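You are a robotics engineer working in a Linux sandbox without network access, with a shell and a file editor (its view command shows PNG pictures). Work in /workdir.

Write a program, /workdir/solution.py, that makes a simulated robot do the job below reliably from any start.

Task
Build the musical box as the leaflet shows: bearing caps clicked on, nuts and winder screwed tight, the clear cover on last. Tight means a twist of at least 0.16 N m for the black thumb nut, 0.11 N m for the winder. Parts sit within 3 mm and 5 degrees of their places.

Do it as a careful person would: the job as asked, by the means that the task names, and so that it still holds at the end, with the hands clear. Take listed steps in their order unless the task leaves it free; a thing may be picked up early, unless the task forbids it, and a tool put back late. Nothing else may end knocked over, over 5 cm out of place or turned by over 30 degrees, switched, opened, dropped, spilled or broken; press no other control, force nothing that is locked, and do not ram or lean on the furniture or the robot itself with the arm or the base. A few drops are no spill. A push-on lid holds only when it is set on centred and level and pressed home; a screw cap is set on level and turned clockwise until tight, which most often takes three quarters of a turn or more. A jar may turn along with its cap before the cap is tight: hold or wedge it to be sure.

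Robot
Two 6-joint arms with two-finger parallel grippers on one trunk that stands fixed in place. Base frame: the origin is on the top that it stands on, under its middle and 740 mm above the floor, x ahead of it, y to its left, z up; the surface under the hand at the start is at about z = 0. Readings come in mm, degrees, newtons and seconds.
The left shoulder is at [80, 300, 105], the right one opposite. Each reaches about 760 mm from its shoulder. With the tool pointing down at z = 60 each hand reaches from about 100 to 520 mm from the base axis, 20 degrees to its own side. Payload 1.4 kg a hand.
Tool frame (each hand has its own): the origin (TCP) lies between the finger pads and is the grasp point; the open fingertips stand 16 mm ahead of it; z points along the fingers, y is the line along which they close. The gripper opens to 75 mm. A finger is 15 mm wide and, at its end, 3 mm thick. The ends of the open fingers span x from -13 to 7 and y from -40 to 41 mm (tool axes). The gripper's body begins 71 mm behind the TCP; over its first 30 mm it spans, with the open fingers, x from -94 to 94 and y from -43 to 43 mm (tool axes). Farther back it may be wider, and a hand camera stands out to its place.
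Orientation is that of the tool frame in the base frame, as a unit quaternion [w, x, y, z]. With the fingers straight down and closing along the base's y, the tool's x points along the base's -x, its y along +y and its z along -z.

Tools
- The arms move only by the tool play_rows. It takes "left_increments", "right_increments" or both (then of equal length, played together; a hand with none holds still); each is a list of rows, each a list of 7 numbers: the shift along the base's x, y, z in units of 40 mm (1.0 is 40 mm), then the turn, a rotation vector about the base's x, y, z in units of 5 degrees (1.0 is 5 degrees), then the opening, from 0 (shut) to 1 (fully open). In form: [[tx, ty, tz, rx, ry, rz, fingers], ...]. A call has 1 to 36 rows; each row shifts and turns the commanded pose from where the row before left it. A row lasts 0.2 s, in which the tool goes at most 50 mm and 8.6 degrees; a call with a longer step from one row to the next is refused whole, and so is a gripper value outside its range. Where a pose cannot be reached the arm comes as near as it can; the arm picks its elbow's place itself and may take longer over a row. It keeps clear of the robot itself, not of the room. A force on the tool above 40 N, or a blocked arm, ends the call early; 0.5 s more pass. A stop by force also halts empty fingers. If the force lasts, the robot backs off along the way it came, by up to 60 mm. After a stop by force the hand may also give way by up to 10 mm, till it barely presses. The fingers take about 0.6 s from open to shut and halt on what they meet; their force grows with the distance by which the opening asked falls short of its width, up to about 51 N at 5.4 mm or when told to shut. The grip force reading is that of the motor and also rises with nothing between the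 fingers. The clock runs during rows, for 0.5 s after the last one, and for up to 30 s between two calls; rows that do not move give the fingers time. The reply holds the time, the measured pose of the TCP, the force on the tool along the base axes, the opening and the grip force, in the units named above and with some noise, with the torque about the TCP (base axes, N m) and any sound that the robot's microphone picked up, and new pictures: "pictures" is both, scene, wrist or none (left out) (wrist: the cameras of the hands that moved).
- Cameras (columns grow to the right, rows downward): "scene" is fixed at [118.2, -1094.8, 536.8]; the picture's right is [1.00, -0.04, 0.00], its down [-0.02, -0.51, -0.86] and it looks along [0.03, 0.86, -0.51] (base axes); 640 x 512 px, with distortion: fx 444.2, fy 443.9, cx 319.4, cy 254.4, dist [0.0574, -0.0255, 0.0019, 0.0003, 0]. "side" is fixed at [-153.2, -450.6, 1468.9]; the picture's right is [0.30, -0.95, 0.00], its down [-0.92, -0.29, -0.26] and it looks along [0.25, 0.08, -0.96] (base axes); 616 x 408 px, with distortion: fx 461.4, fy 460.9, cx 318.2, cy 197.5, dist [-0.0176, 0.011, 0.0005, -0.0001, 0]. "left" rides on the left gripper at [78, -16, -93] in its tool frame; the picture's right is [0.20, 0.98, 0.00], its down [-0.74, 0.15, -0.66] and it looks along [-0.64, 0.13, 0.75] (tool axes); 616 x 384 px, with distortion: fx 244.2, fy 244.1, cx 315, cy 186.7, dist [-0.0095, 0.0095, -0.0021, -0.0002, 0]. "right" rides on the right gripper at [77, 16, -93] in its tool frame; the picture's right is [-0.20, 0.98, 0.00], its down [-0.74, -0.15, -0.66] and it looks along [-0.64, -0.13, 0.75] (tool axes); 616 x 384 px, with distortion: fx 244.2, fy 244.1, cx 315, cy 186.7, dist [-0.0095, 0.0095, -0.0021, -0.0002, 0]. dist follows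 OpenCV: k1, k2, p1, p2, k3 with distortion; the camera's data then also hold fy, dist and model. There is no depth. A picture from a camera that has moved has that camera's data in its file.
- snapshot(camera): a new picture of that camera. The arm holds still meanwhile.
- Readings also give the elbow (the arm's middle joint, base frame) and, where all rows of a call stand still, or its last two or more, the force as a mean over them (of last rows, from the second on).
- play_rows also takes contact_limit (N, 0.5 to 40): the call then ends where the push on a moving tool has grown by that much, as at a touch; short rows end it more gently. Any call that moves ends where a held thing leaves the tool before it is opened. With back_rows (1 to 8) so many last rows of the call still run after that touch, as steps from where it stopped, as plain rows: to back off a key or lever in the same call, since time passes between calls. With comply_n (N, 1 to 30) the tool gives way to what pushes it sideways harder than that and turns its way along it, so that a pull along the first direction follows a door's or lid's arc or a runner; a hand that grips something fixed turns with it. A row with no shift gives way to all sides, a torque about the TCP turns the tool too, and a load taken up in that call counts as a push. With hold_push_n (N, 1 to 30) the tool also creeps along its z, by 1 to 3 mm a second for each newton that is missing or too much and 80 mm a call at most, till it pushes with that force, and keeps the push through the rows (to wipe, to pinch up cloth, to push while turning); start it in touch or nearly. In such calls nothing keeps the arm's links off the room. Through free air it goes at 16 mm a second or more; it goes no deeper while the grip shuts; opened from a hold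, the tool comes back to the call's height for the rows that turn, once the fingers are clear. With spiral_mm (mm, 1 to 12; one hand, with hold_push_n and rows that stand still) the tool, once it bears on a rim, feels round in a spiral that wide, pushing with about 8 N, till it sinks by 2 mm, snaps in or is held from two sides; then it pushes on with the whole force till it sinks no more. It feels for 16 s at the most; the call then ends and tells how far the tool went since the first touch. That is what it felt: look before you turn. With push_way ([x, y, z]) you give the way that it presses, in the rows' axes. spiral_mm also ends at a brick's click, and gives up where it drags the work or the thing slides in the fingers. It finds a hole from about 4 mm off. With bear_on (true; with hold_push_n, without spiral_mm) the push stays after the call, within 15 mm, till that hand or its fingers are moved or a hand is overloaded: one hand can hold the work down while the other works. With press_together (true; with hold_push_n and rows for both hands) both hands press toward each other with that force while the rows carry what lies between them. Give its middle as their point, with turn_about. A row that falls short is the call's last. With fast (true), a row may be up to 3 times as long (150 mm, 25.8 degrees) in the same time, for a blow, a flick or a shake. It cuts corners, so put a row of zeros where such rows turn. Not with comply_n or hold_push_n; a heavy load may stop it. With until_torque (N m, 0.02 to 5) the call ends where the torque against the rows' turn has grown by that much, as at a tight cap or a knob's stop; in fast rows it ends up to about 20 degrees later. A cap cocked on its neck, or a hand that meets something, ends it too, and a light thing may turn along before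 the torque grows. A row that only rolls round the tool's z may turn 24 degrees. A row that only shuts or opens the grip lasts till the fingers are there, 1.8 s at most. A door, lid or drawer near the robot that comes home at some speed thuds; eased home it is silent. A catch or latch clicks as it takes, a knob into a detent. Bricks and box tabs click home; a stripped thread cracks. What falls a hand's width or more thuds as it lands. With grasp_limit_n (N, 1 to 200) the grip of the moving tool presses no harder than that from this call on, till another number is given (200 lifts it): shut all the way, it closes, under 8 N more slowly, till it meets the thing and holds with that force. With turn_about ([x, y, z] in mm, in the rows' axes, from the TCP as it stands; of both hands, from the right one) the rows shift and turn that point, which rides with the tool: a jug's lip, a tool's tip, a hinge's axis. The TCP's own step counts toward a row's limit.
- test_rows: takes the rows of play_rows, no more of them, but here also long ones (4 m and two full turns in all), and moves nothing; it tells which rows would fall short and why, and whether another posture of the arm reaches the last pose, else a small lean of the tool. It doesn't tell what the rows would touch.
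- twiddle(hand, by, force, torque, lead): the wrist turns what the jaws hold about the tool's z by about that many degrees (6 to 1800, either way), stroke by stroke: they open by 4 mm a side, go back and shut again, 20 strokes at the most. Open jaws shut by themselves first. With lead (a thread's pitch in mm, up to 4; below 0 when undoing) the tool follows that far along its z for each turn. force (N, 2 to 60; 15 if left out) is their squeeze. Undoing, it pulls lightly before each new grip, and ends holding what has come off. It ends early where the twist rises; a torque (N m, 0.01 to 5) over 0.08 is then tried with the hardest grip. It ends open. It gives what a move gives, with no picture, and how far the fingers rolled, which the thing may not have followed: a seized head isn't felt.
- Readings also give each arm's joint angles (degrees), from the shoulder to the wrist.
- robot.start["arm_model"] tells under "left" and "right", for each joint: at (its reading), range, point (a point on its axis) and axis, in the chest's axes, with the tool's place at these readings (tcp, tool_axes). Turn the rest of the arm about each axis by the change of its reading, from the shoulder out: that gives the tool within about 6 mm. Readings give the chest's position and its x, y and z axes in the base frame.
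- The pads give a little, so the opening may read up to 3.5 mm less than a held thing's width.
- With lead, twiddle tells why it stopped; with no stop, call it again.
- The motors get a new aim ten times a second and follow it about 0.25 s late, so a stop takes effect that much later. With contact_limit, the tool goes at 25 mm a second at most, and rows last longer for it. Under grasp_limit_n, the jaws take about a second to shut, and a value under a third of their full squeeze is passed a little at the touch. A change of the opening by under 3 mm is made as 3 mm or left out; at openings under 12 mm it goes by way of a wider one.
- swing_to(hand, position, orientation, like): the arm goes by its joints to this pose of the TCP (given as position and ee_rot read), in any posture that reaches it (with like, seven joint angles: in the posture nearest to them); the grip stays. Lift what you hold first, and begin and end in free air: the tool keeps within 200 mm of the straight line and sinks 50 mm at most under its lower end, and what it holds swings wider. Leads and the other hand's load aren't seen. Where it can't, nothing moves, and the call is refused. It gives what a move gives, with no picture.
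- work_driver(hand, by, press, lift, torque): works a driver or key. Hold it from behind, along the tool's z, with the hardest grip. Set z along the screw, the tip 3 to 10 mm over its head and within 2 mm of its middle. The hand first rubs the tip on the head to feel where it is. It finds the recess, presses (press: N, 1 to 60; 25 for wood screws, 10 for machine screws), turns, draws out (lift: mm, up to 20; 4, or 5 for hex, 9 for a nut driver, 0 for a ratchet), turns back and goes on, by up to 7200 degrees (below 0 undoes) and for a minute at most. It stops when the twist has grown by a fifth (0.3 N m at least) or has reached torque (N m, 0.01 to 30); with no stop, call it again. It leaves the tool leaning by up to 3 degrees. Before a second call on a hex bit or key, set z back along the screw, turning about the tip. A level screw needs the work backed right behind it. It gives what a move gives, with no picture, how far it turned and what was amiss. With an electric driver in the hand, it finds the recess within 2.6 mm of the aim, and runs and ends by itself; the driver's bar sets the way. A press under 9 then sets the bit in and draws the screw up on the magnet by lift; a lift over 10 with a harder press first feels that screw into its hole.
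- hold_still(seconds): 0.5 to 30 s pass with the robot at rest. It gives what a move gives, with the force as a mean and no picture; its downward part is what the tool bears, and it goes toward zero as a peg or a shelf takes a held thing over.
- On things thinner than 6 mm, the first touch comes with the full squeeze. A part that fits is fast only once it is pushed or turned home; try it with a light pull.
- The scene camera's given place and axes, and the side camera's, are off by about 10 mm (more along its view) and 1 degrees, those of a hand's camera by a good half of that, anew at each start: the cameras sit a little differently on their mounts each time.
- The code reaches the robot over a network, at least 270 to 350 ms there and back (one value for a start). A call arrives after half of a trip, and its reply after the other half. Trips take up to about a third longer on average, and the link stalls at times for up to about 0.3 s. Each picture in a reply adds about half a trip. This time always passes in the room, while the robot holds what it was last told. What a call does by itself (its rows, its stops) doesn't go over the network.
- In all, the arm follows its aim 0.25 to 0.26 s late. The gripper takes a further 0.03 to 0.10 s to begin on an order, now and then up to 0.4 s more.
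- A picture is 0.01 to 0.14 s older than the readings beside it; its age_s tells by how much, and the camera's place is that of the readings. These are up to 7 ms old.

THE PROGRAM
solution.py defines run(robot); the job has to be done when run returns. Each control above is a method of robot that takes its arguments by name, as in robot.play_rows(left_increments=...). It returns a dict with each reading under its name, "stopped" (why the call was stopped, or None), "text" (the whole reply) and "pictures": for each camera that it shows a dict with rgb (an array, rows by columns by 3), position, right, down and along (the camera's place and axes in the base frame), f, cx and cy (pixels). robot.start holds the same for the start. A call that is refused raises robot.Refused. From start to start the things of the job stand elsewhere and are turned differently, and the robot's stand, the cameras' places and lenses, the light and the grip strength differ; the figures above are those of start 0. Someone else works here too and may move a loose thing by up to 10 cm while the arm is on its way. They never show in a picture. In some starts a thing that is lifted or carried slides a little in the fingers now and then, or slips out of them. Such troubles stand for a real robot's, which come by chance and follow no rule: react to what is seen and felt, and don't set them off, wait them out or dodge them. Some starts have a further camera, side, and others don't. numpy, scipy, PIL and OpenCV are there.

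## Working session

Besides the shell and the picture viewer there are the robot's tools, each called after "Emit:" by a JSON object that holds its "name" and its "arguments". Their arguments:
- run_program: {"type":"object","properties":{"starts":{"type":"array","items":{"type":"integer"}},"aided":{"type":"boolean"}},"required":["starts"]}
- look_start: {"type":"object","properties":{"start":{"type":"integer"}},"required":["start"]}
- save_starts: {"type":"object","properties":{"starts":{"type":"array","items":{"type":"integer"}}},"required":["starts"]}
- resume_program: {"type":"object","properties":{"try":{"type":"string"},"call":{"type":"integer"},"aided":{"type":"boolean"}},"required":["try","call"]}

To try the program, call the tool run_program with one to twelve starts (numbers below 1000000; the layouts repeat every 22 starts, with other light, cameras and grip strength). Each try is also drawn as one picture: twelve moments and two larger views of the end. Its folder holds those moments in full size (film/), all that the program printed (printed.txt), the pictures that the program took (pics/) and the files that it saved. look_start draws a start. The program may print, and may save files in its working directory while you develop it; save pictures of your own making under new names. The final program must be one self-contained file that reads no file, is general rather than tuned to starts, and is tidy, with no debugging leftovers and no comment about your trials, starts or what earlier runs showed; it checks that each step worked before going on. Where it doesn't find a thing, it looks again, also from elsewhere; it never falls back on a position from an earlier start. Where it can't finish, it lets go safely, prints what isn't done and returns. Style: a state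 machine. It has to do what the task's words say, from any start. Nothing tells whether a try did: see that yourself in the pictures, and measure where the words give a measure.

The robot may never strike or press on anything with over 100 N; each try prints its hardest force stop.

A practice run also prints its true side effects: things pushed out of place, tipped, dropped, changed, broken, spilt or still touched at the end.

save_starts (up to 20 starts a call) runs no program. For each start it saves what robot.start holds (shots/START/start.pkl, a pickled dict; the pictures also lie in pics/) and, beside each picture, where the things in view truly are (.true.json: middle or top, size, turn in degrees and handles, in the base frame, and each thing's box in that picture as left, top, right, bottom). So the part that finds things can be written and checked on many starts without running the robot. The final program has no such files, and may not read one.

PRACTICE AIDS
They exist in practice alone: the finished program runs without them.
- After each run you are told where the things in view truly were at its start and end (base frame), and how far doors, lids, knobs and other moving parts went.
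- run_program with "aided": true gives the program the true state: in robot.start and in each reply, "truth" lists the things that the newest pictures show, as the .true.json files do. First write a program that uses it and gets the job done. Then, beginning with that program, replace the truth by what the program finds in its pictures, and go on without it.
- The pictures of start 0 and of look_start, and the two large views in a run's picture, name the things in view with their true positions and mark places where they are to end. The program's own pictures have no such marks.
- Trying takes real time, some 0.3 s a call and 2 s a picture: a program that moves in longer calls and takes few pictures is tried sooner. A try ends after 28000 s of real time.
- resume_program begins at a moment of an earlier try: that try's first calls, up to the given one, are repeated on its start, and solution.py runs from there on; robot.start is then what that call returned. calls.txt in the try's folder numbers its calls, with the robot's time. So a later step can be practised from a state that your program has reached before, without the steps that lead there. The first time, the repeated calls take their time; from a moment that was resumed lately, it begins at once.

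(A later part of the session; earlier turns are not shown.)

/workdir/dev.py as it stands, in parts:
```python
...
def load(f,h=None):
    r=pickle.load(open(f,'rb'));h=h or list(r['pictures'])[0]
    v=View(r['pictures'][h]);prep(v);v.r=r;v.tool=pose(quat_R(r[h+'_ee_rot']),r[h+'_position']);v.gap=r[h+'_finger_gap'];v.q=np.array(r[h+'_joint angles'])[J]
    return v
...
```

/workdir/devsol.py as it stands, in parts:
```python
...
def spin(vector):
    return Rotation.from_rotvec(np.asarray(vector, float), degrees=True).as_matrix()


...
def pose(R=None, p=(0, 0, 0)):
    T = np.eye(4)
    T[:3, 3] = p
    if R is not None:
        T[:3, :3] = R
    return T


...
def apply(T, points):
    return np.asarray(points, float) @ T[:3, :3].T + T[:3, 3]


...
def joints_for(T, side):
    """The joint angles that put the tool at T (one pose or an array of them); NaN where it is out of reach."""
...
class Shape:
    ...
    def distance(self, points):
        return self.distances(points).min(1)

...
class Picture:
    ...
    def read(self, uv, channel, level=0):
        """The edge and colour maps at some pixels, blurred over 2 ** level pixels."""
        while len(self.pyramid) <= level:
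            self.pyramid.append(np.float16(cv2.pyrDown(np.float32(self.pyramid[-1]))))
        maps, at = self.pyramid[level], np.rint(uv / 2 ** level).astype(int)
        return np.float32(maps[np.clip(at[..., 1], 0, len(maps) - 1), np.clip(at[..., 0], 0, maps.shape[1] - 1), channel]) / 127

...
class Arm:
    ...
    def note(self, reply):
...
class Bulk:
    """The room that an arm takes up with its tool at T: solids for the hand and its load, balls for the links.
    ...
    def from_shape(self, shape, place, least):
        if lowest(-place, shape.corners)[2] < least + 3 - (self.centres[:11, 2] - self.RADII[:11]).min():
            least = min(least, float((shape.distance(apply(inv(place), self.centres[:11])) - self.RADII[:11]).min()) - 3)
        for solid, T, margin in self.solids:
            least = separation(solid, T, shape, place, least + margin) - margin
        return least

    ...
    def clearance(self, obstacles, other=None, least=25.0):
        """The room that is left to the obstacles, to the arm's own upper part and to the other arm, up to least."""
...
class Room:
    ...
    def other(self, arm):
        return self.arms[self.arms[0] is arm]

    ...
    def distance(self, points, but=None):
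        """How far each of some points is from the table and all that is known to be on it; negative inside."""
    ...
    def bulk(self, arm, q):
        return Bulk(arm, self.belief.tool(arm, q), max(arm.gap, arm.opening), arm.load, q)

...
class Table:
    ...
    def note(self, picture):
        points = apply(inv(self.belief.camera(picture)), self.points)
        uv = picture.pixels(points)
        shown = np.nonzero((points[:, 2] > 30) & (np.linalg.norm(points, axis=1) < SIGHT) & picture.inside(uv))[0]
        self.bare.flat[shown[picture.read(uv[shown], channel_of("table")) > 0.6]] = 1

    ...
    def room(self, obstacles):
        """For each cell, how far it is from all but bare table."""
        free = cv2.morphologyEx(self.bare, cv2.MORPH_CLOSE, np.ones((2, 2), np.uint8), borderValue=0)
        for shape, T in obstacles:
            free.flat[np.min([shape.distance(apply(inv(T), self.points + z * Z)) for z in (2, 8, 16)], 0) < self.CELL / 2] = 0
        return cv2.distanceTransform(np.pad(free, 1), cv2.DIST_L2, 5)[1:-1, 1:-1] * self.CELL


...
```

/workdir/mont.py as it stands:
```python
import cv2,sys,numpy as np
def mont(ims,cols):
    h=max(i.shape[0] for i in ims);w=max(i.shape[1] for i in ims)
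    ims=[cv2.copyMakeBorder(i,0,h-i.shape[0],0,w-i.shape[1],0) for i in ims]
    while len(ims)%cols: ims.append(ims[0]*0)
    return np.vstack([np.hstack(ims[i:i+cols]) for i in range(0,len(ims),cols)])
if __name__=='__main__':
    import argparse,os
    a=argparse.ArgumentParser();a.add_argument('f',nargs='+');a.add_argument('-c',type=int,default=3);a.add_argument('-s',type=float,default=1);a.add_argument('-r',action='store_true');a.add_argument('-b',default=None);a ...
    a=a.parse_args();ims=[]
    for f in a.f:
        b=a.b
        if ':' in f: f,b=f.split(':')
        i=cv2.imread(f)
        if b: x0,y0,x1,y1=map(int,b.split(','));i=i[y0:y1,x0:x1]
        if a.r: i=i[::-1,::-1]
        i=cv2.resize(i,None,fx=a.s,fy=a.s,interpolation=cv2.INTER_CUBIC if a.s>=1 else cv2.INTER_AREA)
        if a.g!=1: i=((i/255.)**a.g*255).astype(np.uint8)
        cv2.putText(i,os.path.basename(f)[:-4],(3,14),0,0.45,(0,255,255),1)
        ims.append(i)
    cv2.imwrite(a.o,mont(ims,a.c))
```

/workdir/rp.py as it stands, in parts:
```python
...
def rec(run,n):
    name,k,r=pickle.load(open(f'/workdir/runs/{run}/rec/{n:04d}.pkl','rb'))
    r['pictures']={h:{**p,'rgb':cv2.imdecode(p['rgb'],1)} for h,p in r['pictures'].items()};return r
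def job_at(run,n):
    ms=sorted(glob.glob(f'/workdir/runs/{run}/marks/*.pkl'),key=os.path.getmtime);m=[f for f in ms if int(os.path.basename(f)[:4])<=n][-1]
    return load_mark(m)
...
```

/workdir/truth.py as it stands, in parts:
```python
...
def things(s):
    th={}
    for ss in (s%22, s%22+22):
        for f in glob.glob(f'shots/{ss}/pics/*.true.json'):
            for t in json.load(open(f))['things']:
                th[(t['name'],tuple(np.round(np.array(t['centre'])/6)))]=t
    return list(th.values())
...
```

```bash
cd /workdir && grep -n "test" devhook.py | head; grep -E "^#(59|60|61|62|63|78|79|80|81|82|83|110|111|118|119|120|122|125|136|137|138|139|140|141|142|143) " runs/037_start53/log.txt | cut -c1-420; grep -n "leg GRASP" runs/037_start53/log.txt
```

```text
24:            if name == 'test_rows':
25:                if 'short' in r['text']: log('#%d test' % DEV['calls'], len(list(k.values())[0]), r['text'][:200])
#59 test 21 left hand would fall short: row 17, 18, 19, 20, 21 (row 17: the arm would meet the other arm; short by 4.0 mm and 1.0 degrees; another posture of the arm reaches the last pose)
#60 test 21 left hand would fall short: row 18, 19, 20, 21 (row 18: the arm would meet the other arm; short by 24.0 mm and 8.0 degrees; another posture of the arm reaches the last pose)
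#61 test 22 left hand would fall short: row 18, 19, 20, 21 (row 18: the arm would meet the other arm; short by 9.0 mm and 3.0 degrees; another posture of the arm reaches the last pose)
#62 test 22 left hand would fall short: row 19, 20, 21, 22 (row 19: the arm would meet the other arm; short by 21.0 mm and 7.0 degrees; another posture of the arm reaches the last pose)
#63 test 23 left hand would fall short: row 19, 20, 21, 22, 23 (row 19: the arm would meet the other arm; short by 4.0 mm and 1.0 degrees; another posture of the arm reaches the last pose)
#78 test 32 left hand would fall short: row 30, 31, 32 (row 30: the arm would meet the other arm; short by 18.0 mm and 1.0 degrees; another posture of the arm reaches the last pose)
#79 test 36 left hand would fall short: row 33, 34, 35, 36 (row 33: the arm would meet the other arm; short by 32.0 mm and 2.0 degrees; another posture of the arm reaches the last pose)
#81 t113 l n22 [-240.3 -256.5  -81.6    4.1  -27.2 -147.2] pictu=wrist -> p [9.7, -155.5, 88.6] F [0.2, 0.0, 0.4] M [-0.04, 0.0, 0.0] gap 47.2 0.0 STOP row 22 (right hand): the arm was blocked; the commanded pose is now the measure the left forearm leant on something, up to 14 N | stops so far: 1
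#82 t114 l n5 [ 0.4  0.5 29.9  0.  -0.   0. ]  -> p [10.0, -152.7, 94.1] F [-0.5, -1.3, 0.1] M [0.0, 0.01, -0.01] gap 47.2 0.2  left hand out of reach, approached as far as the arm can: row 2 (row 2: the arm would meet the other arm; short by 8.0 mm and 0.0 degrees) | stops so far: 1
#83 test 24 right hand would fall short: row 1, 2, 3, 4, 5, 6, 7, 8, 9, 10, 11, 12, 13, 14, 15, 16, 17, 18, 19, 20, 21, 22, 23, 24 (row 1: the arm would meet the other arm; short by 27.0 mm and 8.0 degrees; no cl
#110 test 15 right hand would fall short: row 14, 15 (row 14: the arm would meet the robot's body; short by 11.0 mm and 3.0 degrees; another posture of the arm reaches the last pose)
#111 test 15 right hand would fall short: row 14, 15 (row 14: the arm would meet the robot's body; short by 7.0 mm and 2.0 degrees; another posture of the arm reaches the last pose)
#120 t140 r n20 [-146.   274.7 -109.4  -17.4    6.   114.3] pictu=wrist -> p [34.2, -160.4, 93.6] F [-0.4, -1.1, -0.8] M [0.01, -0.01, -0.02] gap 46.2 0.1 STOP row 19 (right hand): the arm was blocked (arm near the robot's body); the comma stops so far: 2
#122 test 27 left hand would fall short: row 18, 19, 20, 21, 22, 23, 24, 25, 26, 27 (row 18: the arm would meet the other arm; short by 17.0 mm and 5.0 degrees; no clear posture reaches the last pose from here)
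#125 test 33 left hand would fall short: row 31, 32, 33 (row 31: the arm would meet the other arm; short by 27.0 mm and 3.0 degrees; another posture of the arm reaches the last pose)
#136 test 27 left hand would fall short: row 21, 22, 23, 24, 25, 26, 27 (row 21: the arm would meet the robot's body; short by 8.0 mm and 1.0 degrees; no clear posture reaches the last pose from here; it does with
#137 test 26 right hand would fall short: row 25, 26 (row 25: the arm would meet the robot's body; short by 28.0 mm and 7.0 degrees; no clear posture reaches the last pose from here)
#138 test 27 left hand would fall short: row 21, 22, 23, 24, 25, 26, 27 (row 21: the arm would meet the robot's body; short by 5.0 mm and 1.0 degrees; no clear posture reaches the last pose from here; it does with
#139 test 27 left hand would fall short: row 21, 22, 23, 24, 25, 26, 27 (row 21: the arm would meet the robot's body; short by 5.0 mm and 1.0 degrees; no clear posture reaches the last pose from here; it does with
#140 test 24 right hand would fall short: row 23, 24 (row 23: the arm would meet the robot's body; short by 31.0 mm and 8.0 degrees; no clear posture reaches the last pose from here)
#141 test 29 left hand would fall short: row 22, 23, 24, 25, 26, 27, 28, 29 (row 22: the arm would meet the robot's body; short by 11.0 mm and 3.0 degrees; no clear posture reaches the last pose from here; it does
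#142 test 27 right hand would fall short: row 20, 21, 26, 27 (row 20: the arm would meet the robot's body; short by 9.0 mm and 2.0 degrees; no clear posture reaches the last pose from here)
#143 test 29 right hand would fall short: row 20, 21, 27, 28, 29 (row 20: the arm would meet the robot's body; short by 7.0 mm and 2.0 degrees; no clear posture reaches the last pose from here)
69:   leg GRASP left 1 last part at [  16.56 -173.97    0.01] cpu 0.3
101:   leg GRASP right 5 last part at [  16.56 -173.97    0.01] cpu 0.0
140:   leg GRASP left 1 last part at [  16.56 -173.97    0.01] cpu 0.1
395:   leg GRASP left * [148. -88.   0.] part at [  16.56 -173.97    0.01] cpu 5.1
420:   leg GRASP left 0 last part at [132.23 -77.8   -0.  ] cpu 0.0
```

```bash
cd /workdir && ls runs/037_start53 runs/037_start53/film; grep -h "leant\|blocked" runs/0[23]*/log.txt | cut -c1-330; grep -l "leant\|blocked" runs/0[23]*/log.txt; sed -n 110,164p src/a_geom.py
```

```text
runs/037_start53:
calls.txt
film
film.png
fit
log.txt
marks
pics
printed.txt
rec
solution.py

runs/037_start53/film:
00_0s.png
01_19s.png
02_35s.png
03_74s.png
04_92s.png
05_107s.png
06_131s.png
07_157s.png
08_184s.png
09_215s.png
10_253s.png
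11_292s.png
#42 t117 l n2 [-1.6 -1.8 -5.3 -0.7  0.6  1.6] pictu=wrist -> p [129.6, -257.5, 60.2] F [-0.2, 0.7, -0.1] M [-0.01, 0.01, 0.02] gap 50.0 0.1 STOP row 2 (left hand): the arm was blocked (arm near the robot's body); the command stops so far: 1
#36 t112 l n23 [-107.  -329.2  -81.1  -61.9  -18.8 -155.9] pictu=wrist -> p [142.7, -239.5, 65.0] F [0.2, -1.4, -0.1] M [-0.01, -0.01, 0.01] gap 50.6 0.1 STOP row 23 (left hand): the arm was blocked (arm near the robot's body); the comman stops so far: 1
#302 t576 r n12 [ -36.5  233.1 -118.2    7.1   13.1   19.5] pictu=wrist -> p [162.2, -234.4, 71.4] F [-1.0, -1.0, -0.5] M [-0.04, 0.01, -0.01] gap 37.8 0.0 STOP row 12 (right hand): the arm was blocked (arm near the robot's body); the comma stops so far: 1
#81 t113 l n22 [-240.3 -256.5  -81.6    4.1  -27.2 -147.2] pictu=wrist -> p [9.7, -155.5, 88.6] F [0.2, 0.0, 0.4] M [-0.04, 0.0, 0.0] gap 47.2 0.0 STOP row 22 (right hand): the arm was blocked; the commanded pose is now the measure the left forearm leant on something, up to 14 N | stops so far: 1
#120 t140 r n20 [-146.   274.7 -109.4  -17.4    6.   114.3] pictu=wrist -> p [34.2, -160.4, 93.6] F [-0.4, -1.1, -0.8] M [0.01, -0.01, -0.02] gap 46.2 0.1 STOP row 19 (right hand): the arm was blocked (arm near the robot's body); the comma stops so far: 2
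runs/020_start23/log.txt
runs/020_start67/log.txt
runs/028_start35/log.txt
runs/037_start53/log.txt
    return about(2, yaw) @ about(1, -pitch) @ DOWN


# ---------------------------------------------------------------- kinematics

JOINT_RANGE = np.array([[-148, 173], [-88, 118], [2, 175], [-88, 88], [2, 178], [-118, 118]], float)
COLUMN = np.array([60.0, -300.0, 105.0])
SHOULDER, UPPER_ARM, FOREARM, WRIST, HAND = 20.0, 264.0, (-60.0, 0.0, 245.0), 74.0, (-44.0, 0.0, -166.0)
STRETCHED = math.degrees(math.atan2(-FOREARM[0], FOREARM[2]))


def mirrored(T, side):
    """The left arm (side -1) is the mirror image of the right one (side 1)."""
    m = np.array([1.0, side, 1.0, 1.0])
    return T * np.outer(m, m)


def links(q, side):
    """The frames behind the six joints, and the tool's."""
    steps = [pose(about(2, q[0]), COLUMN), pose(about(1, q[1]), (SHOULDER, 0, 0)), pose(about(1, q[2]), (0, 0, UPPER_ARM)),
             pose(about(1, q[3] - 180), FOREARM), pose(about(0, 90 - q[4]), (0, 0, -WRIST)), pose(about(2, -q[5])),
             pose(DOWN, HAND)]
    frames, T = [], np.eye(4)
    for step in steps:
        T = T @ step
        frames.append(mirrored(T, side))
    return frames


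def joints_for(T, side):
    """The joint angles that put the tool at T (one pose or an array of them); NaN where it is out of reach."""
    T = mirrored(T, side)
    x, y, z = np.moveaxis(T[..., :3, :] @ (HAND[0], 0, HAND[2], 1) - COLUMN, -1, 0)
    q0 = np.arctan2(y, x)
    cos, sin = np.cos(q0)[..., None], np.sin(q0)[..., None]
    out, across = cos * T[..., 0, :] + sin * T[..., 1, :], cos * T[..., 1, :] - sin * T[..., 0, :]
    swing, roll = np.arcsin(np.clip(across[..., 2], -1, 1)), np.arctan2(across[..., 0], across[..., 1])
    pitch = np.arctan2(out[..., 2], -T[..., 2, 2])
    r, h = np.hypot(x, y) - SHOULDER - WRIST * np.sin(pitch), z + WRIST * np.cos(pitch)
    forearm = math.hypot(FOREARM[0], FOREARM[2])
    c = (r * r + h * h - UPPER_ARM ** 2 - forearm ** 2) / (2 * UPPER_ARM * forearm)
    bend = np.where(np.abs(c) < 1, np.arccos(np.clip(c, -1, 1)), np.nan)
    q1 = math.pi / 2 - np.arctan2(h, r) - np.arctan2(forearm * np.sin(bend), UPPER_ARM + forearm * c)
    q2 = bend + math.radians(STRETCHED)
    return wrap(np.degrees(np.stack([q0, q1, q2, math.pi - q1 - q2 - pitch, math.pi / 2 - swing, roll], -1)))


def leeway(q):
    """Degrees that the joints have left to their nearest limit."""
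    return np.nan_to_num(np.minimum(q - JOINT_RANGE[:, 0], JOINT_RANGE[:, 1] - q).min(-1), nan=-99.0)


def slack(q):
    """The same, but less where the arm is nearly stretched, as small errors then take more of it."""
    return np.minimum(leeway(q), 25) * np.clip(np.nan_to_num(q[..., 2] - STRETCHED) / 45, 0, 1)
```

```bash
cd /workdir && cat truth.py | head -30; cat mock.py | head -150
```

```text
import json,glob,pickle,sys
import numpy as np
def things(s):
    th={}
    for ss in (s%22, s%22+22):
        for f in glob.glob(f'shots/{ss}/pics/*.true.json'):
            for t in json.load(open(f))['things']:
                th[(t['name'],tuple(np.round(np.array(t['centre'])/6)))]=t
    return list(th.values())
if __name__=='__main__':
    import cv2
    tiles=[]
    for s in range(22):
        T=things(s)
        im=np.full((420,520,3),255,np.uint8)
        def P(x,y): return (int(200-y*0.4+0),int(340-x*0.55*0.4/0.55*1.0*1.3))
        sc=0.42
        def P(x,y): return (int(round(200-y*sc)),int(round(330-x*sc)))
        for yy in (300,-300):
            cv2.circle(im,P(60,yy),int(35*sc),(0,0,0),2)
        for t in T:
            c=t['centre'];sz=t['size'];a=np.radians(t['yaw'])
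            u=np.array([np.cos(a),np.sin(a)]);v=np.array([-u[1],u[0]])
            pts=[P(*(np.array(c[:2])+i*u*sz[0]/2+j*v*sz[1]/2)) for i,j in((1,1),(1,-1),(-1,-1),(-1,1))]
            cv2.polylines(im,[np.array(pts)],True,(200,0,0),1)
            cv2.putText(im,t['name'].split()[-1][:4],P(c[0],c[1]),0,0.4,(0,0,200),1)
        cv2.putText(im,str(s),(5,20),0,0.7,(0,0,0),2)
        cv2.rectangle(im,(0,0),(519,419),(0,0,0),1)
        tiles.append(im[60:400])
        cv2.putText(tiles[-1],str(s),(5,20),0,0.7,(0,0,0),2)
# kinematic mock: catches plain errors and checks the clearance along all ways
import sys,os,pickle,numpy as np
os.chdir('/workdir');sys.path.insert(0,'/workdir');os.environ['MODS']='abc'
exec(open('hz.py').read());_tp,_tb=true_parts,true_base
from devsol import *
DEV['mock']=1
class Mock:
    Refused=RuntimeError
    def __init__(m,s):
        m.start=pickle.load(open(f'/workdir/shots/{s}/start.pkl','rb'));m.r=dict(m.start);m.T={};m.turned=0;m.worst={}
        for h in('left','right'):
            w,x,y,z=m.r[h+'_ee_rot'];m.T[h]=pose(Rotation.from_quat([x,y,z,w]).as_matrix(),m.r[h+'_position'])
    def test_rows(m,**k): m.tests=getattr(m,'tests',0)+1;return dict(text='fine')
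    def play_rows(m,**k):
        r=m.r=dict(m.r);r['stopped']=None;r['pictures']={};r['text']='';job=DEV['job'];st=DEV['state']
        for h in('left','right'):
            arm=job.arms[h=='left'];rows=k.get(h+'_increments',());assert len(rows)<=36
            for row in rows:
                f=3 if k.get('fast') else 1
                assert np.linalg.norm(row[:3])<=1.25*f and np.linalg.norm(row[3:6])*5<=8.6*f and 0<=row[6]<=1,row
                T=pose(spin(np.array(row[3:6])*5)@m.T[h][:3,:3],m.T[h][:3,3]+np.array(row[:3])*40);r['t']+=.2
                if 'contact_limit' in k and row[2]<0:
                    b=Bulk(arm,T,arm.gap,arm.load);hit=b.height()<-.3
                    if st in('insert','press') and arm.load: hit=(T@arm.load.T)[2,3]<job.step.seat[2,3]+(5 if job.step.thread else -.5)
                    if hit:
                        r['stopped']='force'
                        if k['contact_limit']>10: r['text']='heard: snap'
                        break
                if 'until_torque' in k:
                    if m.turned>900: r['stopped']='torque';break
                    m.turned+=abs(row[5])*5
                if st!='screw': m.turned=0
                m.T[h]=T;w=0
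                if st in('grasp','set_down','insert','plan','recover'): w=arm.grasp.width if arm.load else job.leg.grip.width
                if st=='screw': w=KINDS[job.step.name].grips[0].width
                if st=='hand_over': w=arm.grasp.width if arm.load else job.leg.grip.width
                r[h+'_finger_gap']=max(w,row[6]*75) if row[6]==0 else row[6]*75
                r[h+'_position']=T[:3,3].round(2).tolist();r[h+'_ee_rot']=np.roll(Rotation.from_matrix(T[:3,:3]).as_quat(),1)
                q=joints_for(T,arm.side);assert leeway(q)>-.5,(st,q)
                if len(rows)>4 and not k.keys()&{'contact_limit','until_torque','fast'} and job.belief.base.T is not None:
                    o=job.room.other(arm);c=Bulk(arm,T,arm.gap,arm.load).clearance(job.room.obstacles(),job.room.bulk(o,o.joints))
                    if c<2: m.worst[DEV['calls']+1]=min(m.worst.get(DEV['calls']+1,9),round(c))
        r['t']+=.9;return r
_way=Room.way
def way(self,arm,goal):
    try: return _way(self,arm,goal)
    except Setback:
        o=self.other(arm)
        for q in(arm.joints,goal):
            b=self.bulk(arm,q);print('  q',q,'h %.0f'%b.height(),'self %.0f'%b.clearance([]),'other %.0f'%b.clearance([],self.bulk(o,o.joints)),[(i,round(c)) for i,x in enumerate(self.obstacles()) for c in[b.from_shape(*x,25)] if c<20])
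        raise
Room.way=way
def survey(job):
    B=job.belief;Z6=np.zeros((6,6));DEV['job']=job;DEV['state']='survey';B.put(B.base,_tb(s),Z6);B.put(job.leaflet,B.base.T@shift(248,-200),Z6);job.leaflet.shape=LEAFLET_WALL;job.room.fixtures.append((NEIGHBOURS,B.base.T.copy()))
    tp=_tp(s)
    for k,T in tp: B.put(next(b for b in job.parts if b.name==k and b.T is None),T,Z6)
    d=dict(tp);B.put(job.comb_rest,d['comb']@shift(20,0,-14),Z6)
    if d['cylinder'][2,3]>19.5: B.put(job.cylinder_rest,flat(*d['cylinder'][:2,3],0,bearing(d['cylinder'][:,0])),Z6)
    TB=job.eyes.table;p=TB.points;TB.bare.flat[(p[:,0]>-30)&(p[:,0]<500)&(p[:,1]>B.base.T[1,3]-490)&(p[:,1]<150)]=1
    for sh,T in job.room.obstacles(): TB.bare.flat[sh.distance(apply(inv(T),p+4*Z))<8]=0
    for a in job.arms[::-1]: job.sweep(a)
    return State.CALIBRATE
Job.survey=survey;Eyes.look=Eyes.watch_again=lambda *a:None
for n in('see_base','see_load','see_lying','see_around','watch','find'): setattr(Eyes,n,lambda *a:True)
Eyes.inspect=lambda e,p,b,v:DEV['job'].step.seat
Belief.feel=lambda *a:None
import hashlib
for s in map(int,sys.argv[1:]):
    _T=true_parts;os.chdir('/workdir');tp_=_tp(s);_tp0=_tp;_tp=lambda s,v=tp_:v
    os.makedirs(f'/tmp/mock_start{s}',exist_ok=True);os.chdir(f'/tmp/mock_start{s}');os.system('rm -rf log.txt fit rec');DEV['calls']=0
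    t=time.time();m=Mock(s);run(m);print(s,'calls',DEV['calls'],'t %.0f'%DEV['last']['t'],'cpu %.0f'%(time.time()-t),'tight',m.worst,'tests',getattr(m,'tests',0),flush=True);_tp=_tp0
```

```bash
cd /workdir && cat > q2.py <<'E'
exec(open('rp.py').read())
np.set_printoptions(precision=1,suppress=True,linewidth=160)
for n in (81,120):
    job=job_at('037_start53',n);r=rec('037_start53',n)
    print(r['text'][:900])
    for a in job.arms: a.note(r)
    R,L=job.arms;room=job.room
    a=L if n==81 else R;o=room.other(a)
    b=room.bulk(a,a.joints);ob=room.bulk(o,o.joints)
    print('joints',a.joints,o.joints,'PARKED',PARKED)
    print('to other',b.clearance([],ob,60),'to trunk',[b.from_shape(*x,60) for x in room.trunk],'self',b.clearance([],None,60))
    D=np.linalg.norm(b.centres[:,None]-ob.centres,axis=2)-Bulk.RADII[:,None]-Bulk.RADII
    i,j=np.unravel_index(D.argmin(),D.shape);print('balls',i,j,D.min(),b.centres[i],ob.centres[j])
    for k,(sh,T,_) in enumerate(b.solids):
        d=sh.distance(apply(inv(T),ob.centres))-Bulk.RADII;print(' solid',k,d.argmin(),d.min())
    print('pole balls',POLE.distance(b.centres)-Bulk.RADII)
    print(b.centres[:11].T);print(ob.centres[9:].T)
    print('tool',a.tool)
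E
OMP_NUM_THREADS=1 python q2.py; cat runs/037_start53/printed.txt; python - <<'E'
from truth import *
for s in range(22):
    T=things(s)
    print(s,[(t['name'].split()[-1],[round(v) for v in t['centre'][:2]]) for t in T if t['centre'][0]<125 and t['centre'][1]>-420 and 'cover' not in t['name']])
E
```

```text
t: 112.9
left_position: [9.7, -155.5, 88.6]
left_ee_rot: [0.055, 0.808, 0.577, -0.104]
left_ft_force: [0.2, 0.0, 0.4]
left_torque: [-0.04, 0.0, 0.0]
left_finger_gap: 47.2
left_grasp_force: 0.0
left_joint angles: [95.7, 42.2, 0.0, 54.3, 70.9, 85.2, -12.7]
left_elbow: [40.0, 104.0, 301.0]
right_position: [175.9, -463.4, 165.6]
right_ee_rot: [0.034, 0.465, 0.884, -0.023]
right_ft_force: [1.0, 0.2, 0.2]
right_torque: [0.01, 0.0, -0.01]
right_finger_gap: 0.0
right_grasp_force: 40.8
right_joint angles: [-54.4, -9.5, 0.0, 103.4, 81.6, 90.5, 1.0]
right_elbow: [45.8, -281.1, 364.9]
left joints allow a turn about the tool's z of: [100.0, 0.0]
the left forearm leant on something, up to 14 N
chest position: [0.1, -0.0, 105.0]
chest axes: [[1.0, 0.0, 0.0], [0.0, 1.0, 0.0], [0.0, 0.0, 1.0]]
stops so far: 1
stopped in row 22 (right hand): the arm was blocked; the commanded pose is now the measured one
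joints [ 95.8  42.2  54.4  70.8  85.2 -12.6] [-54.4  -9.6 103.5  81.4  90.6   1.1] PARKED [-55.   -8.9 102.   82.9  90.    0. ]
to other 14.244453430175781 to trunk [21.583080291748047, 46.01768493652344, 60] self 60
balls 3 12 28.417268678879807 [   7.9 -214.7  272.3] [  52.5 -289.5  300.2]
 solid 0 15 19.24445343017578
 solid 1 13 78.28275299072266
 solid 2 18 20.553943634033203
 solid 3 18 116.56793212890625
pole balls [ 89.6 112.4  70.1 163.3 112.7 105.1  68.2  42.3  34.8  49.8  80.7 109.4 122.  123.3 124.9 134.1 156.2 178.4 198.5]
[[   8.    13.3   18.7    7.9   14.1   15.    20.    25.    30.1   35.1   40.1]
 [-172.  -161.3 -108.  -214.7 -153.3 -145.2  -95.4  -45.6    4.2   54.   103.8]
 [ 210.6  260.2  248.1  272.3  296.3  332.4  326.   319.7  313.3  307.   300.7]]
[[  75.    46.1   49.3   52.5   55.7   58.9   62.1   65.3   68.5   67.6]
 [-321.  -280.6 -285.  -289.5 -294.  -298.4 -302.9 -307.3 -311.8 -310.6]
 [ 373.9  365.3  332.8  300.2  267.7  235.2  202.6  170.1  137.5  105. ]]
tool [[   0.3    0.9   -0.1   27.5]
 [   0.9   -0.4   -0.2 -150.4]
 [  -0.2   -0.    -1.    83.5]
 [   0.     0.     0.     1. ]]
t: 140.2
left_position: [175.3, 461.6, 171.9]
left_ee_rot: [0.034, -0.462, 0.886, 0.022]
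left_ft_force: [-0.5, -0.9, -0.5]
left_torque: [0.01, -0.01, -0.03]
left_finger_gap: 47.2
left_grasp_force: 0.0
left_joint angles: [-54.3, -9.7, 0.0, 102.1, 83.0, 90.4, 0.7]
left_elbow: [46.1, 280.0, 365.0]
right_position: [34.2, -160.4, 93.6]
right_ee_rot: [-0.04, -0.494, 0.869, -0.01]
right_ft_force: [-0.4, -1.1, -0.8]
right_torque: [0.01, -0.01, -0.02]
right_finger_gap: 46.2
right_grasp_force: 0.1
right_joint angles: [87.9, -17.4, 0.0, 127.4, 73.5, 86.6, 28.6]
right_elbow: [58.0, -358.9, 357.0]
right joints allow a turn about the tool's z of: [90.0, -170.0]
chest position: [0.1, -0.0, 105.0]
chest axes: [[1.0, 0.0, 0.0], [0.0, 1.0, 0.0], [0.0, 0.0, 1.0]]
stops so far: 2
stopped in row 19 (right hand): the arm was blocked (arm near the robot's body); the commanded pose is now the measured one
joints [ 88.  -17.5 127.5  73.4  86.7  28.7] [-54.3  -9.7 102.1  82.9  90.5   0.8] PARKED [-55.   -8.9 102.   82.9  90.    0. ]
to other 25.071414947509766 to trunk [25.793132781982422, 54.7896728515625, 60] self 25.071414947509766
balls 3 10 278.71986076326175 [ 68.4 -58.4 252.3] [ 45.8 280.3 365.3]
 solid 0 11 139.49444580078125
 solid 1 14 189.0695343017578
 solid 2 10 240.65447998046875
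 solid 3 10 351.65447998046875
pole balls [ 80.8  98.2 146.1  72.7 108.9 111.6 145.9 184.8 225.8 231.3 266.7 269.4 259.6 249.8 240.  230.2 220.4 210.6 198.7]
[[  63.5   66.5   64.6   68.4   66.6   66.6   64.9   63.2   61.4   59.7   57.9]
 [-116.2 -113.3 -168.1  -58.4 -111.1 -108.9 -159.  -209.1 -259.3 -309.4 -359.5]
 [ 204.7  255.5  258.8  252.3  292.5  329.4  334.9  340.3  345.8  351.3  356.7]]
[[ 74.7  45.8  49.   52.3  55.5  58.7  62.   65.2  68.4  67.6]
 [320.4 280.3 284.8 289.3 293.8 298.3 302.8 307.2 311.7 310.6]
 [375.1 365.3 332.7 300.2 267.7 235.1 202.6 170.1 137.5 105. ]]
tool [[  -0.5   -0.9   -0.1   21.1]
 [  -0.9    0.5    0.  -141.1]
 [   0.     0.1   -1.    93.6]
 [   0.     0.     0.     1. ]]
setback at call 81 grasp wheel the arm was stopped on its way
setback at call 120 grasp wheel the arm was stopped on its way
setback at call 135 grasp wheel no free way for the arm
The musical box is built.
0 []
1 [('cylinder', [106, -73]), ('nut', [25, -142])]
2 [('winder', [119, -125])]
3 [('cylinder', [113, 28]), ('barrel', [116, -174])]
4 [('nut', [62, -61])]
5 []
6 [('cylinder', [121, 40]), ('barrel', [84, -155])]
7 []
8 []
9 [('wheel', [7, -177]), ('nut', [91, -6])]
10 [('cylinder', [88, -112])]
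11 [('cylinder', [88, -144])]
12 [('barrel', [108, -46]), ('brake', [96, -146])]
13 [('cylinder', [89, -110]), ('wheel', [95, 62])]
14 []
15 [('cylinder', [31, -103]), ('cap', [71, -171])]
16 [('cylinder', [118, -32]), ('winder', [50, -156])]
17 []
18 [('cylinder', [104, 11])]
19 []
20 [('cylinder', [62, -107])]
21 [('cylinder', [22, -117])]
```

View /workdir/runs/037_start53/film/05_107s.png

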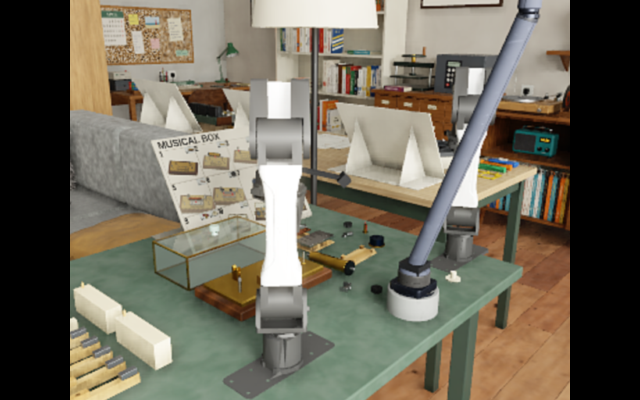

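```bash
cd /workdir && cat > q3.py <<'E'
exec(open('rp.py').read())
np.set_printoptions(precision=0,suppress=True,linewidth=200)
run='037_start53'
for n in (81,120):
    job=job_at(run,n);name,k,r=pickle.load(open(f'runs/{run}/rec/{n:04d}.pkl','rb'))
    m=n-1
    while not os.path.exists(f'runs/{run}/rec/{m:04d}.pkl'): m-=1
    for a in job.arms: a.note(rec(run,m))
    R,L=job.arms;room=job.room
    a=L if n==81 else R;o=room.other(a);T=a.reading;ob=room.bulk(o,o.joints)
    print('errs',job.belief.x[a.slot][:9].round(1).tolist(),job.belief.x[a.slot][21:].round(1).tolist(),job.belief.x[o.slot][21:].round(1).tolist())
    for i,row in enumerate(k[a.name+'_increments']):
        T=pose(spin(np.array(row[3:6])*5)@T[:3,:3],T[:3,3]+np.array(row[:3])*40);q=joints_for(T,a.side);b=room.bulk(a,q)
        D=np.linalg.norm(b.centres[:,None]-ob.centres,axis=2)-Bulk.RADII[:,None]-Bulk.RADII
        ij=np.unravel_index(D.argmin(),D.shape);pb=POLE.distance(b.centres)-Bulk.RADII
        if i>11: print(i+1,q,T[:3,3],'other %.0f'%D.min(),ij[0],ij[1],'pole %.0f'%pb.min(),pb.argmin(),'hand/pole %.0f'%b.from_shape(*room.trunk[0],90),'self %.0f'%b.clearance([],None,90))
E
OMP_NUM_THREADS=1 python q3.py; grep -n "PALM\|CAMERA\|def hand_at" -A1 src/c_models.py | head -40
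```

```text
errs [-0.5, 0.1, 0.4, 0.9, 1.0, -2.2, 0.1, 0.1, 0.0] [9.8, 0.9, 0.1, 0.1, -0.7, 0.0] [-8.5, -1.1, 1.9, -0.3, -0.2, 0.0]
13 [ 87. -10. 103.  68.  90.  32.] [ 50.  32. 174.] other 205 3 10 pole 72 0 hand/pole 31 self 59
14 [88. -2. 96. 68. 89. 25.] [ 47.   4. 174.] other 170 3 10 pole 62 0 hand/pole 26 self 84
15 [90.  5. 89. 69. 88. 19.] [ 43. -25. 170.] other 135 3 10 pole 58 0 hand/pole 20 self 90
16 [91. 13. 81. 69. 88. 13.] [ 39. -54. 162.] other 102 3 10 pole 60 0 hand/pole 19 self 90
17 [92. 21. 74. 70. 87.  6.] [ 33. -82. 149.] other 71 3 10 pole 63 2 hand/pole 14 self 90
18 [93. 28. 67. 70. 86. -0.] [  26. -110.  132.] other 47 3 10 pole 61 2 hand/pole 15 self 90
19 [95. 36. 60. 71. 86. -7.] [  18. -135.  111.] other 36 3 10 pole 50 7 hand/pole 14 self 90
20 [ 96.  44.  53.  72.  85. -13.] [   9. -158.   86.] other 27 3 12 pole 32 8 hand/pole 23 self 90
21 [ 97.  51.  45.  72.  84. -20.] [  -1. -178.   58.] other 25 3 13 pole 17 8 hand/pole 14 self 90
22 [ 97.  51.  45.  72.  84. -20.] [  -1. -178.   58.] other 25 3 13 pole 17 8 hand/pole 14 self 90
errs [0.6, -0.1, -0.5, -4.5, -1.6, -2.1, 0.4, 0.0, 0.0] [-8.5, -1.1, 1.9, -0.3, -0.2, 0.0] [9.8, 0.9, 0.1, 0.1, -0.7, 0.0]
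13 [74. -6. 99. 84. 90. 27.] [ 99. -88. 174.] other 231 3 10 pole 127 0 hand/pole 65 self 51
14 [84. -6. 99. 84. 90. 28.] [ 61. -83. 175.] other 209 3 10 pole 88 0 hand/pole 38 self 55
15 [ 88.  -9. 106.  81.  89.  29.] [  43. -101.  156.] other 220 3 10 pole 70 0 hand/pole 28 self 54
16 [ 88. -14. 118.  77.  88.  29.] [  38. -132.  124.] other 250 3 10 pole 73 0 hand/pole 29 self 45
17 [ 88. -19. 129.  73.  86.  29.] [  33. -163.   92.] other 283 3 10 pole 74 3 hand/pole 27 self 24
18 [ 88. -18. 134.  71.  86.  29.] [  30. -183.   69.] other 301 3 10 pole 56 0 hand/pole 27 self 17
19 [ 88. -10. 134.  71.  86.  29.] [  30. -189.   56.] other 291 5 10 pole 48 0 hand/pole 15 self 16
20 [ 88. -10. 134.  71.  86.  29.] [  30. -189.   56.] other 291 5 10 pole 48 0 hand/pole 15 self 16
12:PALM = Shape([("", np.vstack([box(-94, -60, -45, 45, -100, -47), box(-60, 17, -48, 48, -100, -61)]))], step=8)
13:CAMERA = Shape([("", prism([(17, -75), (17, -133), (76, -133), (101, -100), (93, -80)], -40, 40))], step=8)
14-PAD, FULL_GAP, FINGER_ROOM = np.array([1.0, 0.0, 10.0]), 75.0, 7.0
--
21:def hand_at(T, gap):
22-    """The two fingers, the palm and the camera, each with its pose, when the tool is at T."""
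23:    return [(FINGER_SHAPES[s], T @ shift(y=s * gap / 2)) for s in (1, -1)] + [(PALM, T), (CAMERA, T)]
24-
```

```bash
cd /workdir && cat > q4.py <<'E'
exec(open('rp.py').read())
run='037_start53'
for n in range(40,112):
    f=f'runs/{run}/rec/{n:04d}.pkl'
    if os.path.exists(f):
        name,k,r=pickle.load(open(f,'rb'))
        print(n,[x for x in k if 'incr' in x],r['right_position'],r['right_joint angles'],r['right_ft_force'],r['left_position'],r['left_joint angles'])
E
OMP_NUM_THREADS=1 python q4.py | tail -12; cat runs/037_start53/calls.txt | sed -n 78,84p | cut -c1-300; grep -n "leg GRASP.*part at \[ *[0-9][0-9]\.\|leg GRASP.*part at \[ *[0-9]\." runs/02[0-9]*/log.txt runs/03*/log.txt | cut -c1-150
```

```text
40 ['left_increments'] [175.8, -464.0, 165.7] [-54.5, -9.5, 0.0, 103.3, 81.5, 90.5, 0.8] [0.9, 0.2, 0.8] [253.0, 119.6, 138.1] [44.2, 1.5, 0.0, 99.2, 73.3, 85.5, -24.5]
42 ['left_increments'] [175.8, -463.9, 165.7] [-54.5, -9.5, 0.0, 103.4, 81.5, 90.5, 0.8] [-0.1, 0.3, 0.1] [236.3, 180.9, 137.8] [28.9, -9.7, 0.0, 109.9, 74.5, 91.0, 30.2]
44 ['left_increments'] [175.7, -463.9, 165.7] [-54.5, -9.5, 0.0, 103.4, 81.5, 90.5, 0.8] [-0.9, -0.1, -0.2] [238.9, 78.3, 139.6] [44.3, 2.2, 0.0, 98.5, 76.5, 93.1, 75.7]
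81 ['left_increments'] [175.9, -463.4, 165.6] [-54.4, -9.5, 0.0, 103.4, 81.6, 90.5, 1.0] [1.0, 0.2, 0.2] [9.7, -155.5, 88.6] [95.7, 42.2, 0.0, 54.3, 70.9, 85.2, -12.7]
82 ['left_increments'] [175.8, -463.5, 165.6] [-54.5, -9.5, 0.0, 103.3, 81.6, 90.5, 1.0] [0.5, 0.2, -0.2] [10.0, -152.7, 94.1] [95.8, 42.2, 0.0, 52.9, 72.7, 85.2, -12.7]
109 ['left_increments'] [175.9, -463.4, 165.7] [-54.5, -9.5, 0.0, 103.3, 81.6, 90.5, 1.0] [0.6, 0.0, 0.1] [175.5, 461.7, 171.8] [-54.3, -9.7, 0.0, 102.1, 82.9, 90.4, 0.7]
78 106.8 s test_rows
79 107.4 s test_rows
80 107.8 s test_rows
81 112.9 s play_rows
82 114.2 s play_rows
83 114.5 s test_rows
84 114.9 s test_rows
runs/021_start22/log.txt:58:   leg GRASP right 7 last part at [   3.31 -473.91   16.61] cpu 0.0
runs/021_start32/log.txt:57:   leg GRASP right 1 last part at [  80.95 -111.85   19.67] cpu 0.1
runs/021_start32/log.txt:138:   leg GRASP left 0 last part at [ 92.16 127.09   0.04] cpu 0.1
runs/021_start32/log.txt:237:   leg GRASP left 0 last part at [ 89.13 131.17   0.  ] cpu 0.1
runs/022_start34/log.txt:57:   leg GRASP left 0 last part at [91.79 65.75 -0.01] cpu 0.0
runs/023_start22/log.txt:59:   leg GRASP right * [108.   40.   15.2] part at [  95.92 -419.04   15.6 ] cpu 5.1
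runs/028_start33/log.txt:60:   leg GRASP right 1 last part at [  87.46 -141.02   19.87] cpu 0.2
runs/028_start33/log.txt:117:   leg GRASP left 6 last part at [  86.72 -140.82   19.91] cpu 0.2
runs/028_start35/log.txt:59:   leg GRASP left 4 last part at [  83.65 -110.73   14.92] cpu 0.0
runs/028_start35/log.txt:146:   leg GRASP right 15 [228. -40.   0.] part at [ 89.21 -34.82   5.01] cpu 1.3
runs/028_start35/log.txt:740:   leg GRASP left 0 last part at [99.44  9.69  0.03] cpu 0.1
runs/028_start35/log.txt:932:   leg GRASP left 0 last part at [84.81 65.67  0.01] cpu 0.1
runs/028_start37/log.txt:63:   leg GRASP left 7 last part at [  35.2  -100.91   15.45] cpu 0.1
runs/028_start37/log.txt:131:   leg GRASP left 17 [ 158.34 -137.82    5.  ] part at [  82.77 -168.33    4.9 ] cpu 9.6
runs/028_start37/log.txt:263:   leg GRASP right 15 [100. 104.   0.] part at [ 98.83 -51.13   5.01] cpu 1.3
runs/028_start37/log.txt:291:   leg GRASP left 0 last part at [ 99.81 105.18   0.03] cpu 0.0
runs/028_start38/log.txt:811:   leg GRASP right *  part at [  31.87 -165.63    9.81] cpu 2.4
runs/030_start42/log.txt:60:   leg GRASP right 0 last part at [  50.63 -107.78   18.33] cpu 0.0
runs/030_start43/log.txt:60:   leg GRASP right 0 last part at [  11.25 -120.41   17.9 ] cpu 0.0
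runs/030_start43/log.txt:207:   leg GRASP left 1 last part at [ 99.78 -40.39   0.04] cpu 0.0
runs/030_start43/log.txt:525:   leg GRASP right 1 last part at [ 99.28 -39.06   0.01] cpu 0.8
runs/032_start43/log.txt:122:   leg GRASP right * [ 84. 120.   0.] part at [99.84  8.47  0.  ] cpu 2.0
runs/032_start43/log.txt:152:   leg GRASP left 4 last part at [ 83.3  120.57   0.09] cpu 0.1
runs/037_start53/log.txt:69:   leg GRASP left 1 last part at [  16.56 -173.97    0.01] cpu 0.3
runs/037_start53/log.txt:101:   leg GRASP right 5 last part at [  16.56 -173.97    0.01] cpu 0.0
runs/037_start53/log.txt:140:   leg GRASP left 1 last part at [  16.56 -173.97    0.01] cpu 0.1
runs/037_start53/log.txt:395:   leg GRASP left * [148. -88.   0.] part at [  16.56 -173.97    0.01] cpu 5.1
runs/037_start59/log.txt:61:   leg GRASP right 1 last part at [ 35.15 -99.8   14.7 ] cpu 0.1
runs/037_start59/log.txt:125:   leg GRASP left 10 [162.75 144.04   5.  ] part at [  86.49 -167.99    4.98] cpu 4.0
runs/037_start59/log.txt:137:   leg GRASP right 15 [148.  24.   0.] part at [  83.98 -168.96    5.01] cpu 0.5
runs/037_start59/log.txt:197:   leg GRASP left 17 [166.34  78.18   5.  ] part at [  83.98 -168.96    5.01] cpu 4.0
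runs/037_start59/log.txt:232:   leg GRASP right 4 [ 141.25 -127.96    5.  ] part at [  86.29 -169.1     5.  ] cpu 3.5
runs/037_start59/log.txt:345:   leg GRASP left 5 [167.59 -33.87   5.  ] part at [  86.5  -168.66    5.  ] cpu 3.3
runs/037_start59/log.txt:362:   leg GRASP right 8 [ 138.91 -130.75    5.  ] part at [  84.69 -168.74    4.96] cpu 3.2
runs/037_start59/log.txt:566:   leg GRASP left 17 [ 310.34 -121.82    5.  ] part at [  85.92 -168.61    4.98] cpu 4.6
runs/037_start75/log.txt:335:   leg GRASP right * [ 175.59 -185.87    5.  ] part at [  78.18 -193.07    4.99] cpu 2.2
runs/037_start75/log.txt:772:   leg GRASP right * [ 175.59 -185.87    5.  ] part at [  84.88 -195.45    4.92] cpu 2.7
runs/037_start75/log.txt:1073:   leg GRASP left 4 [132. -72.   0.] part at [  11.28 -173.74    0.13] cpu 1.6
runs/037_start75/log.txt:1091:   leg GRASP right 5 last part at [  13.09 -173.98    0.07] cpu 0.2
runs/037_start75/log.txt:1434:   leg GRASP left * [132. -72.   0.] part at [  13.09 -173.98    0.07] cpu 5.5
```

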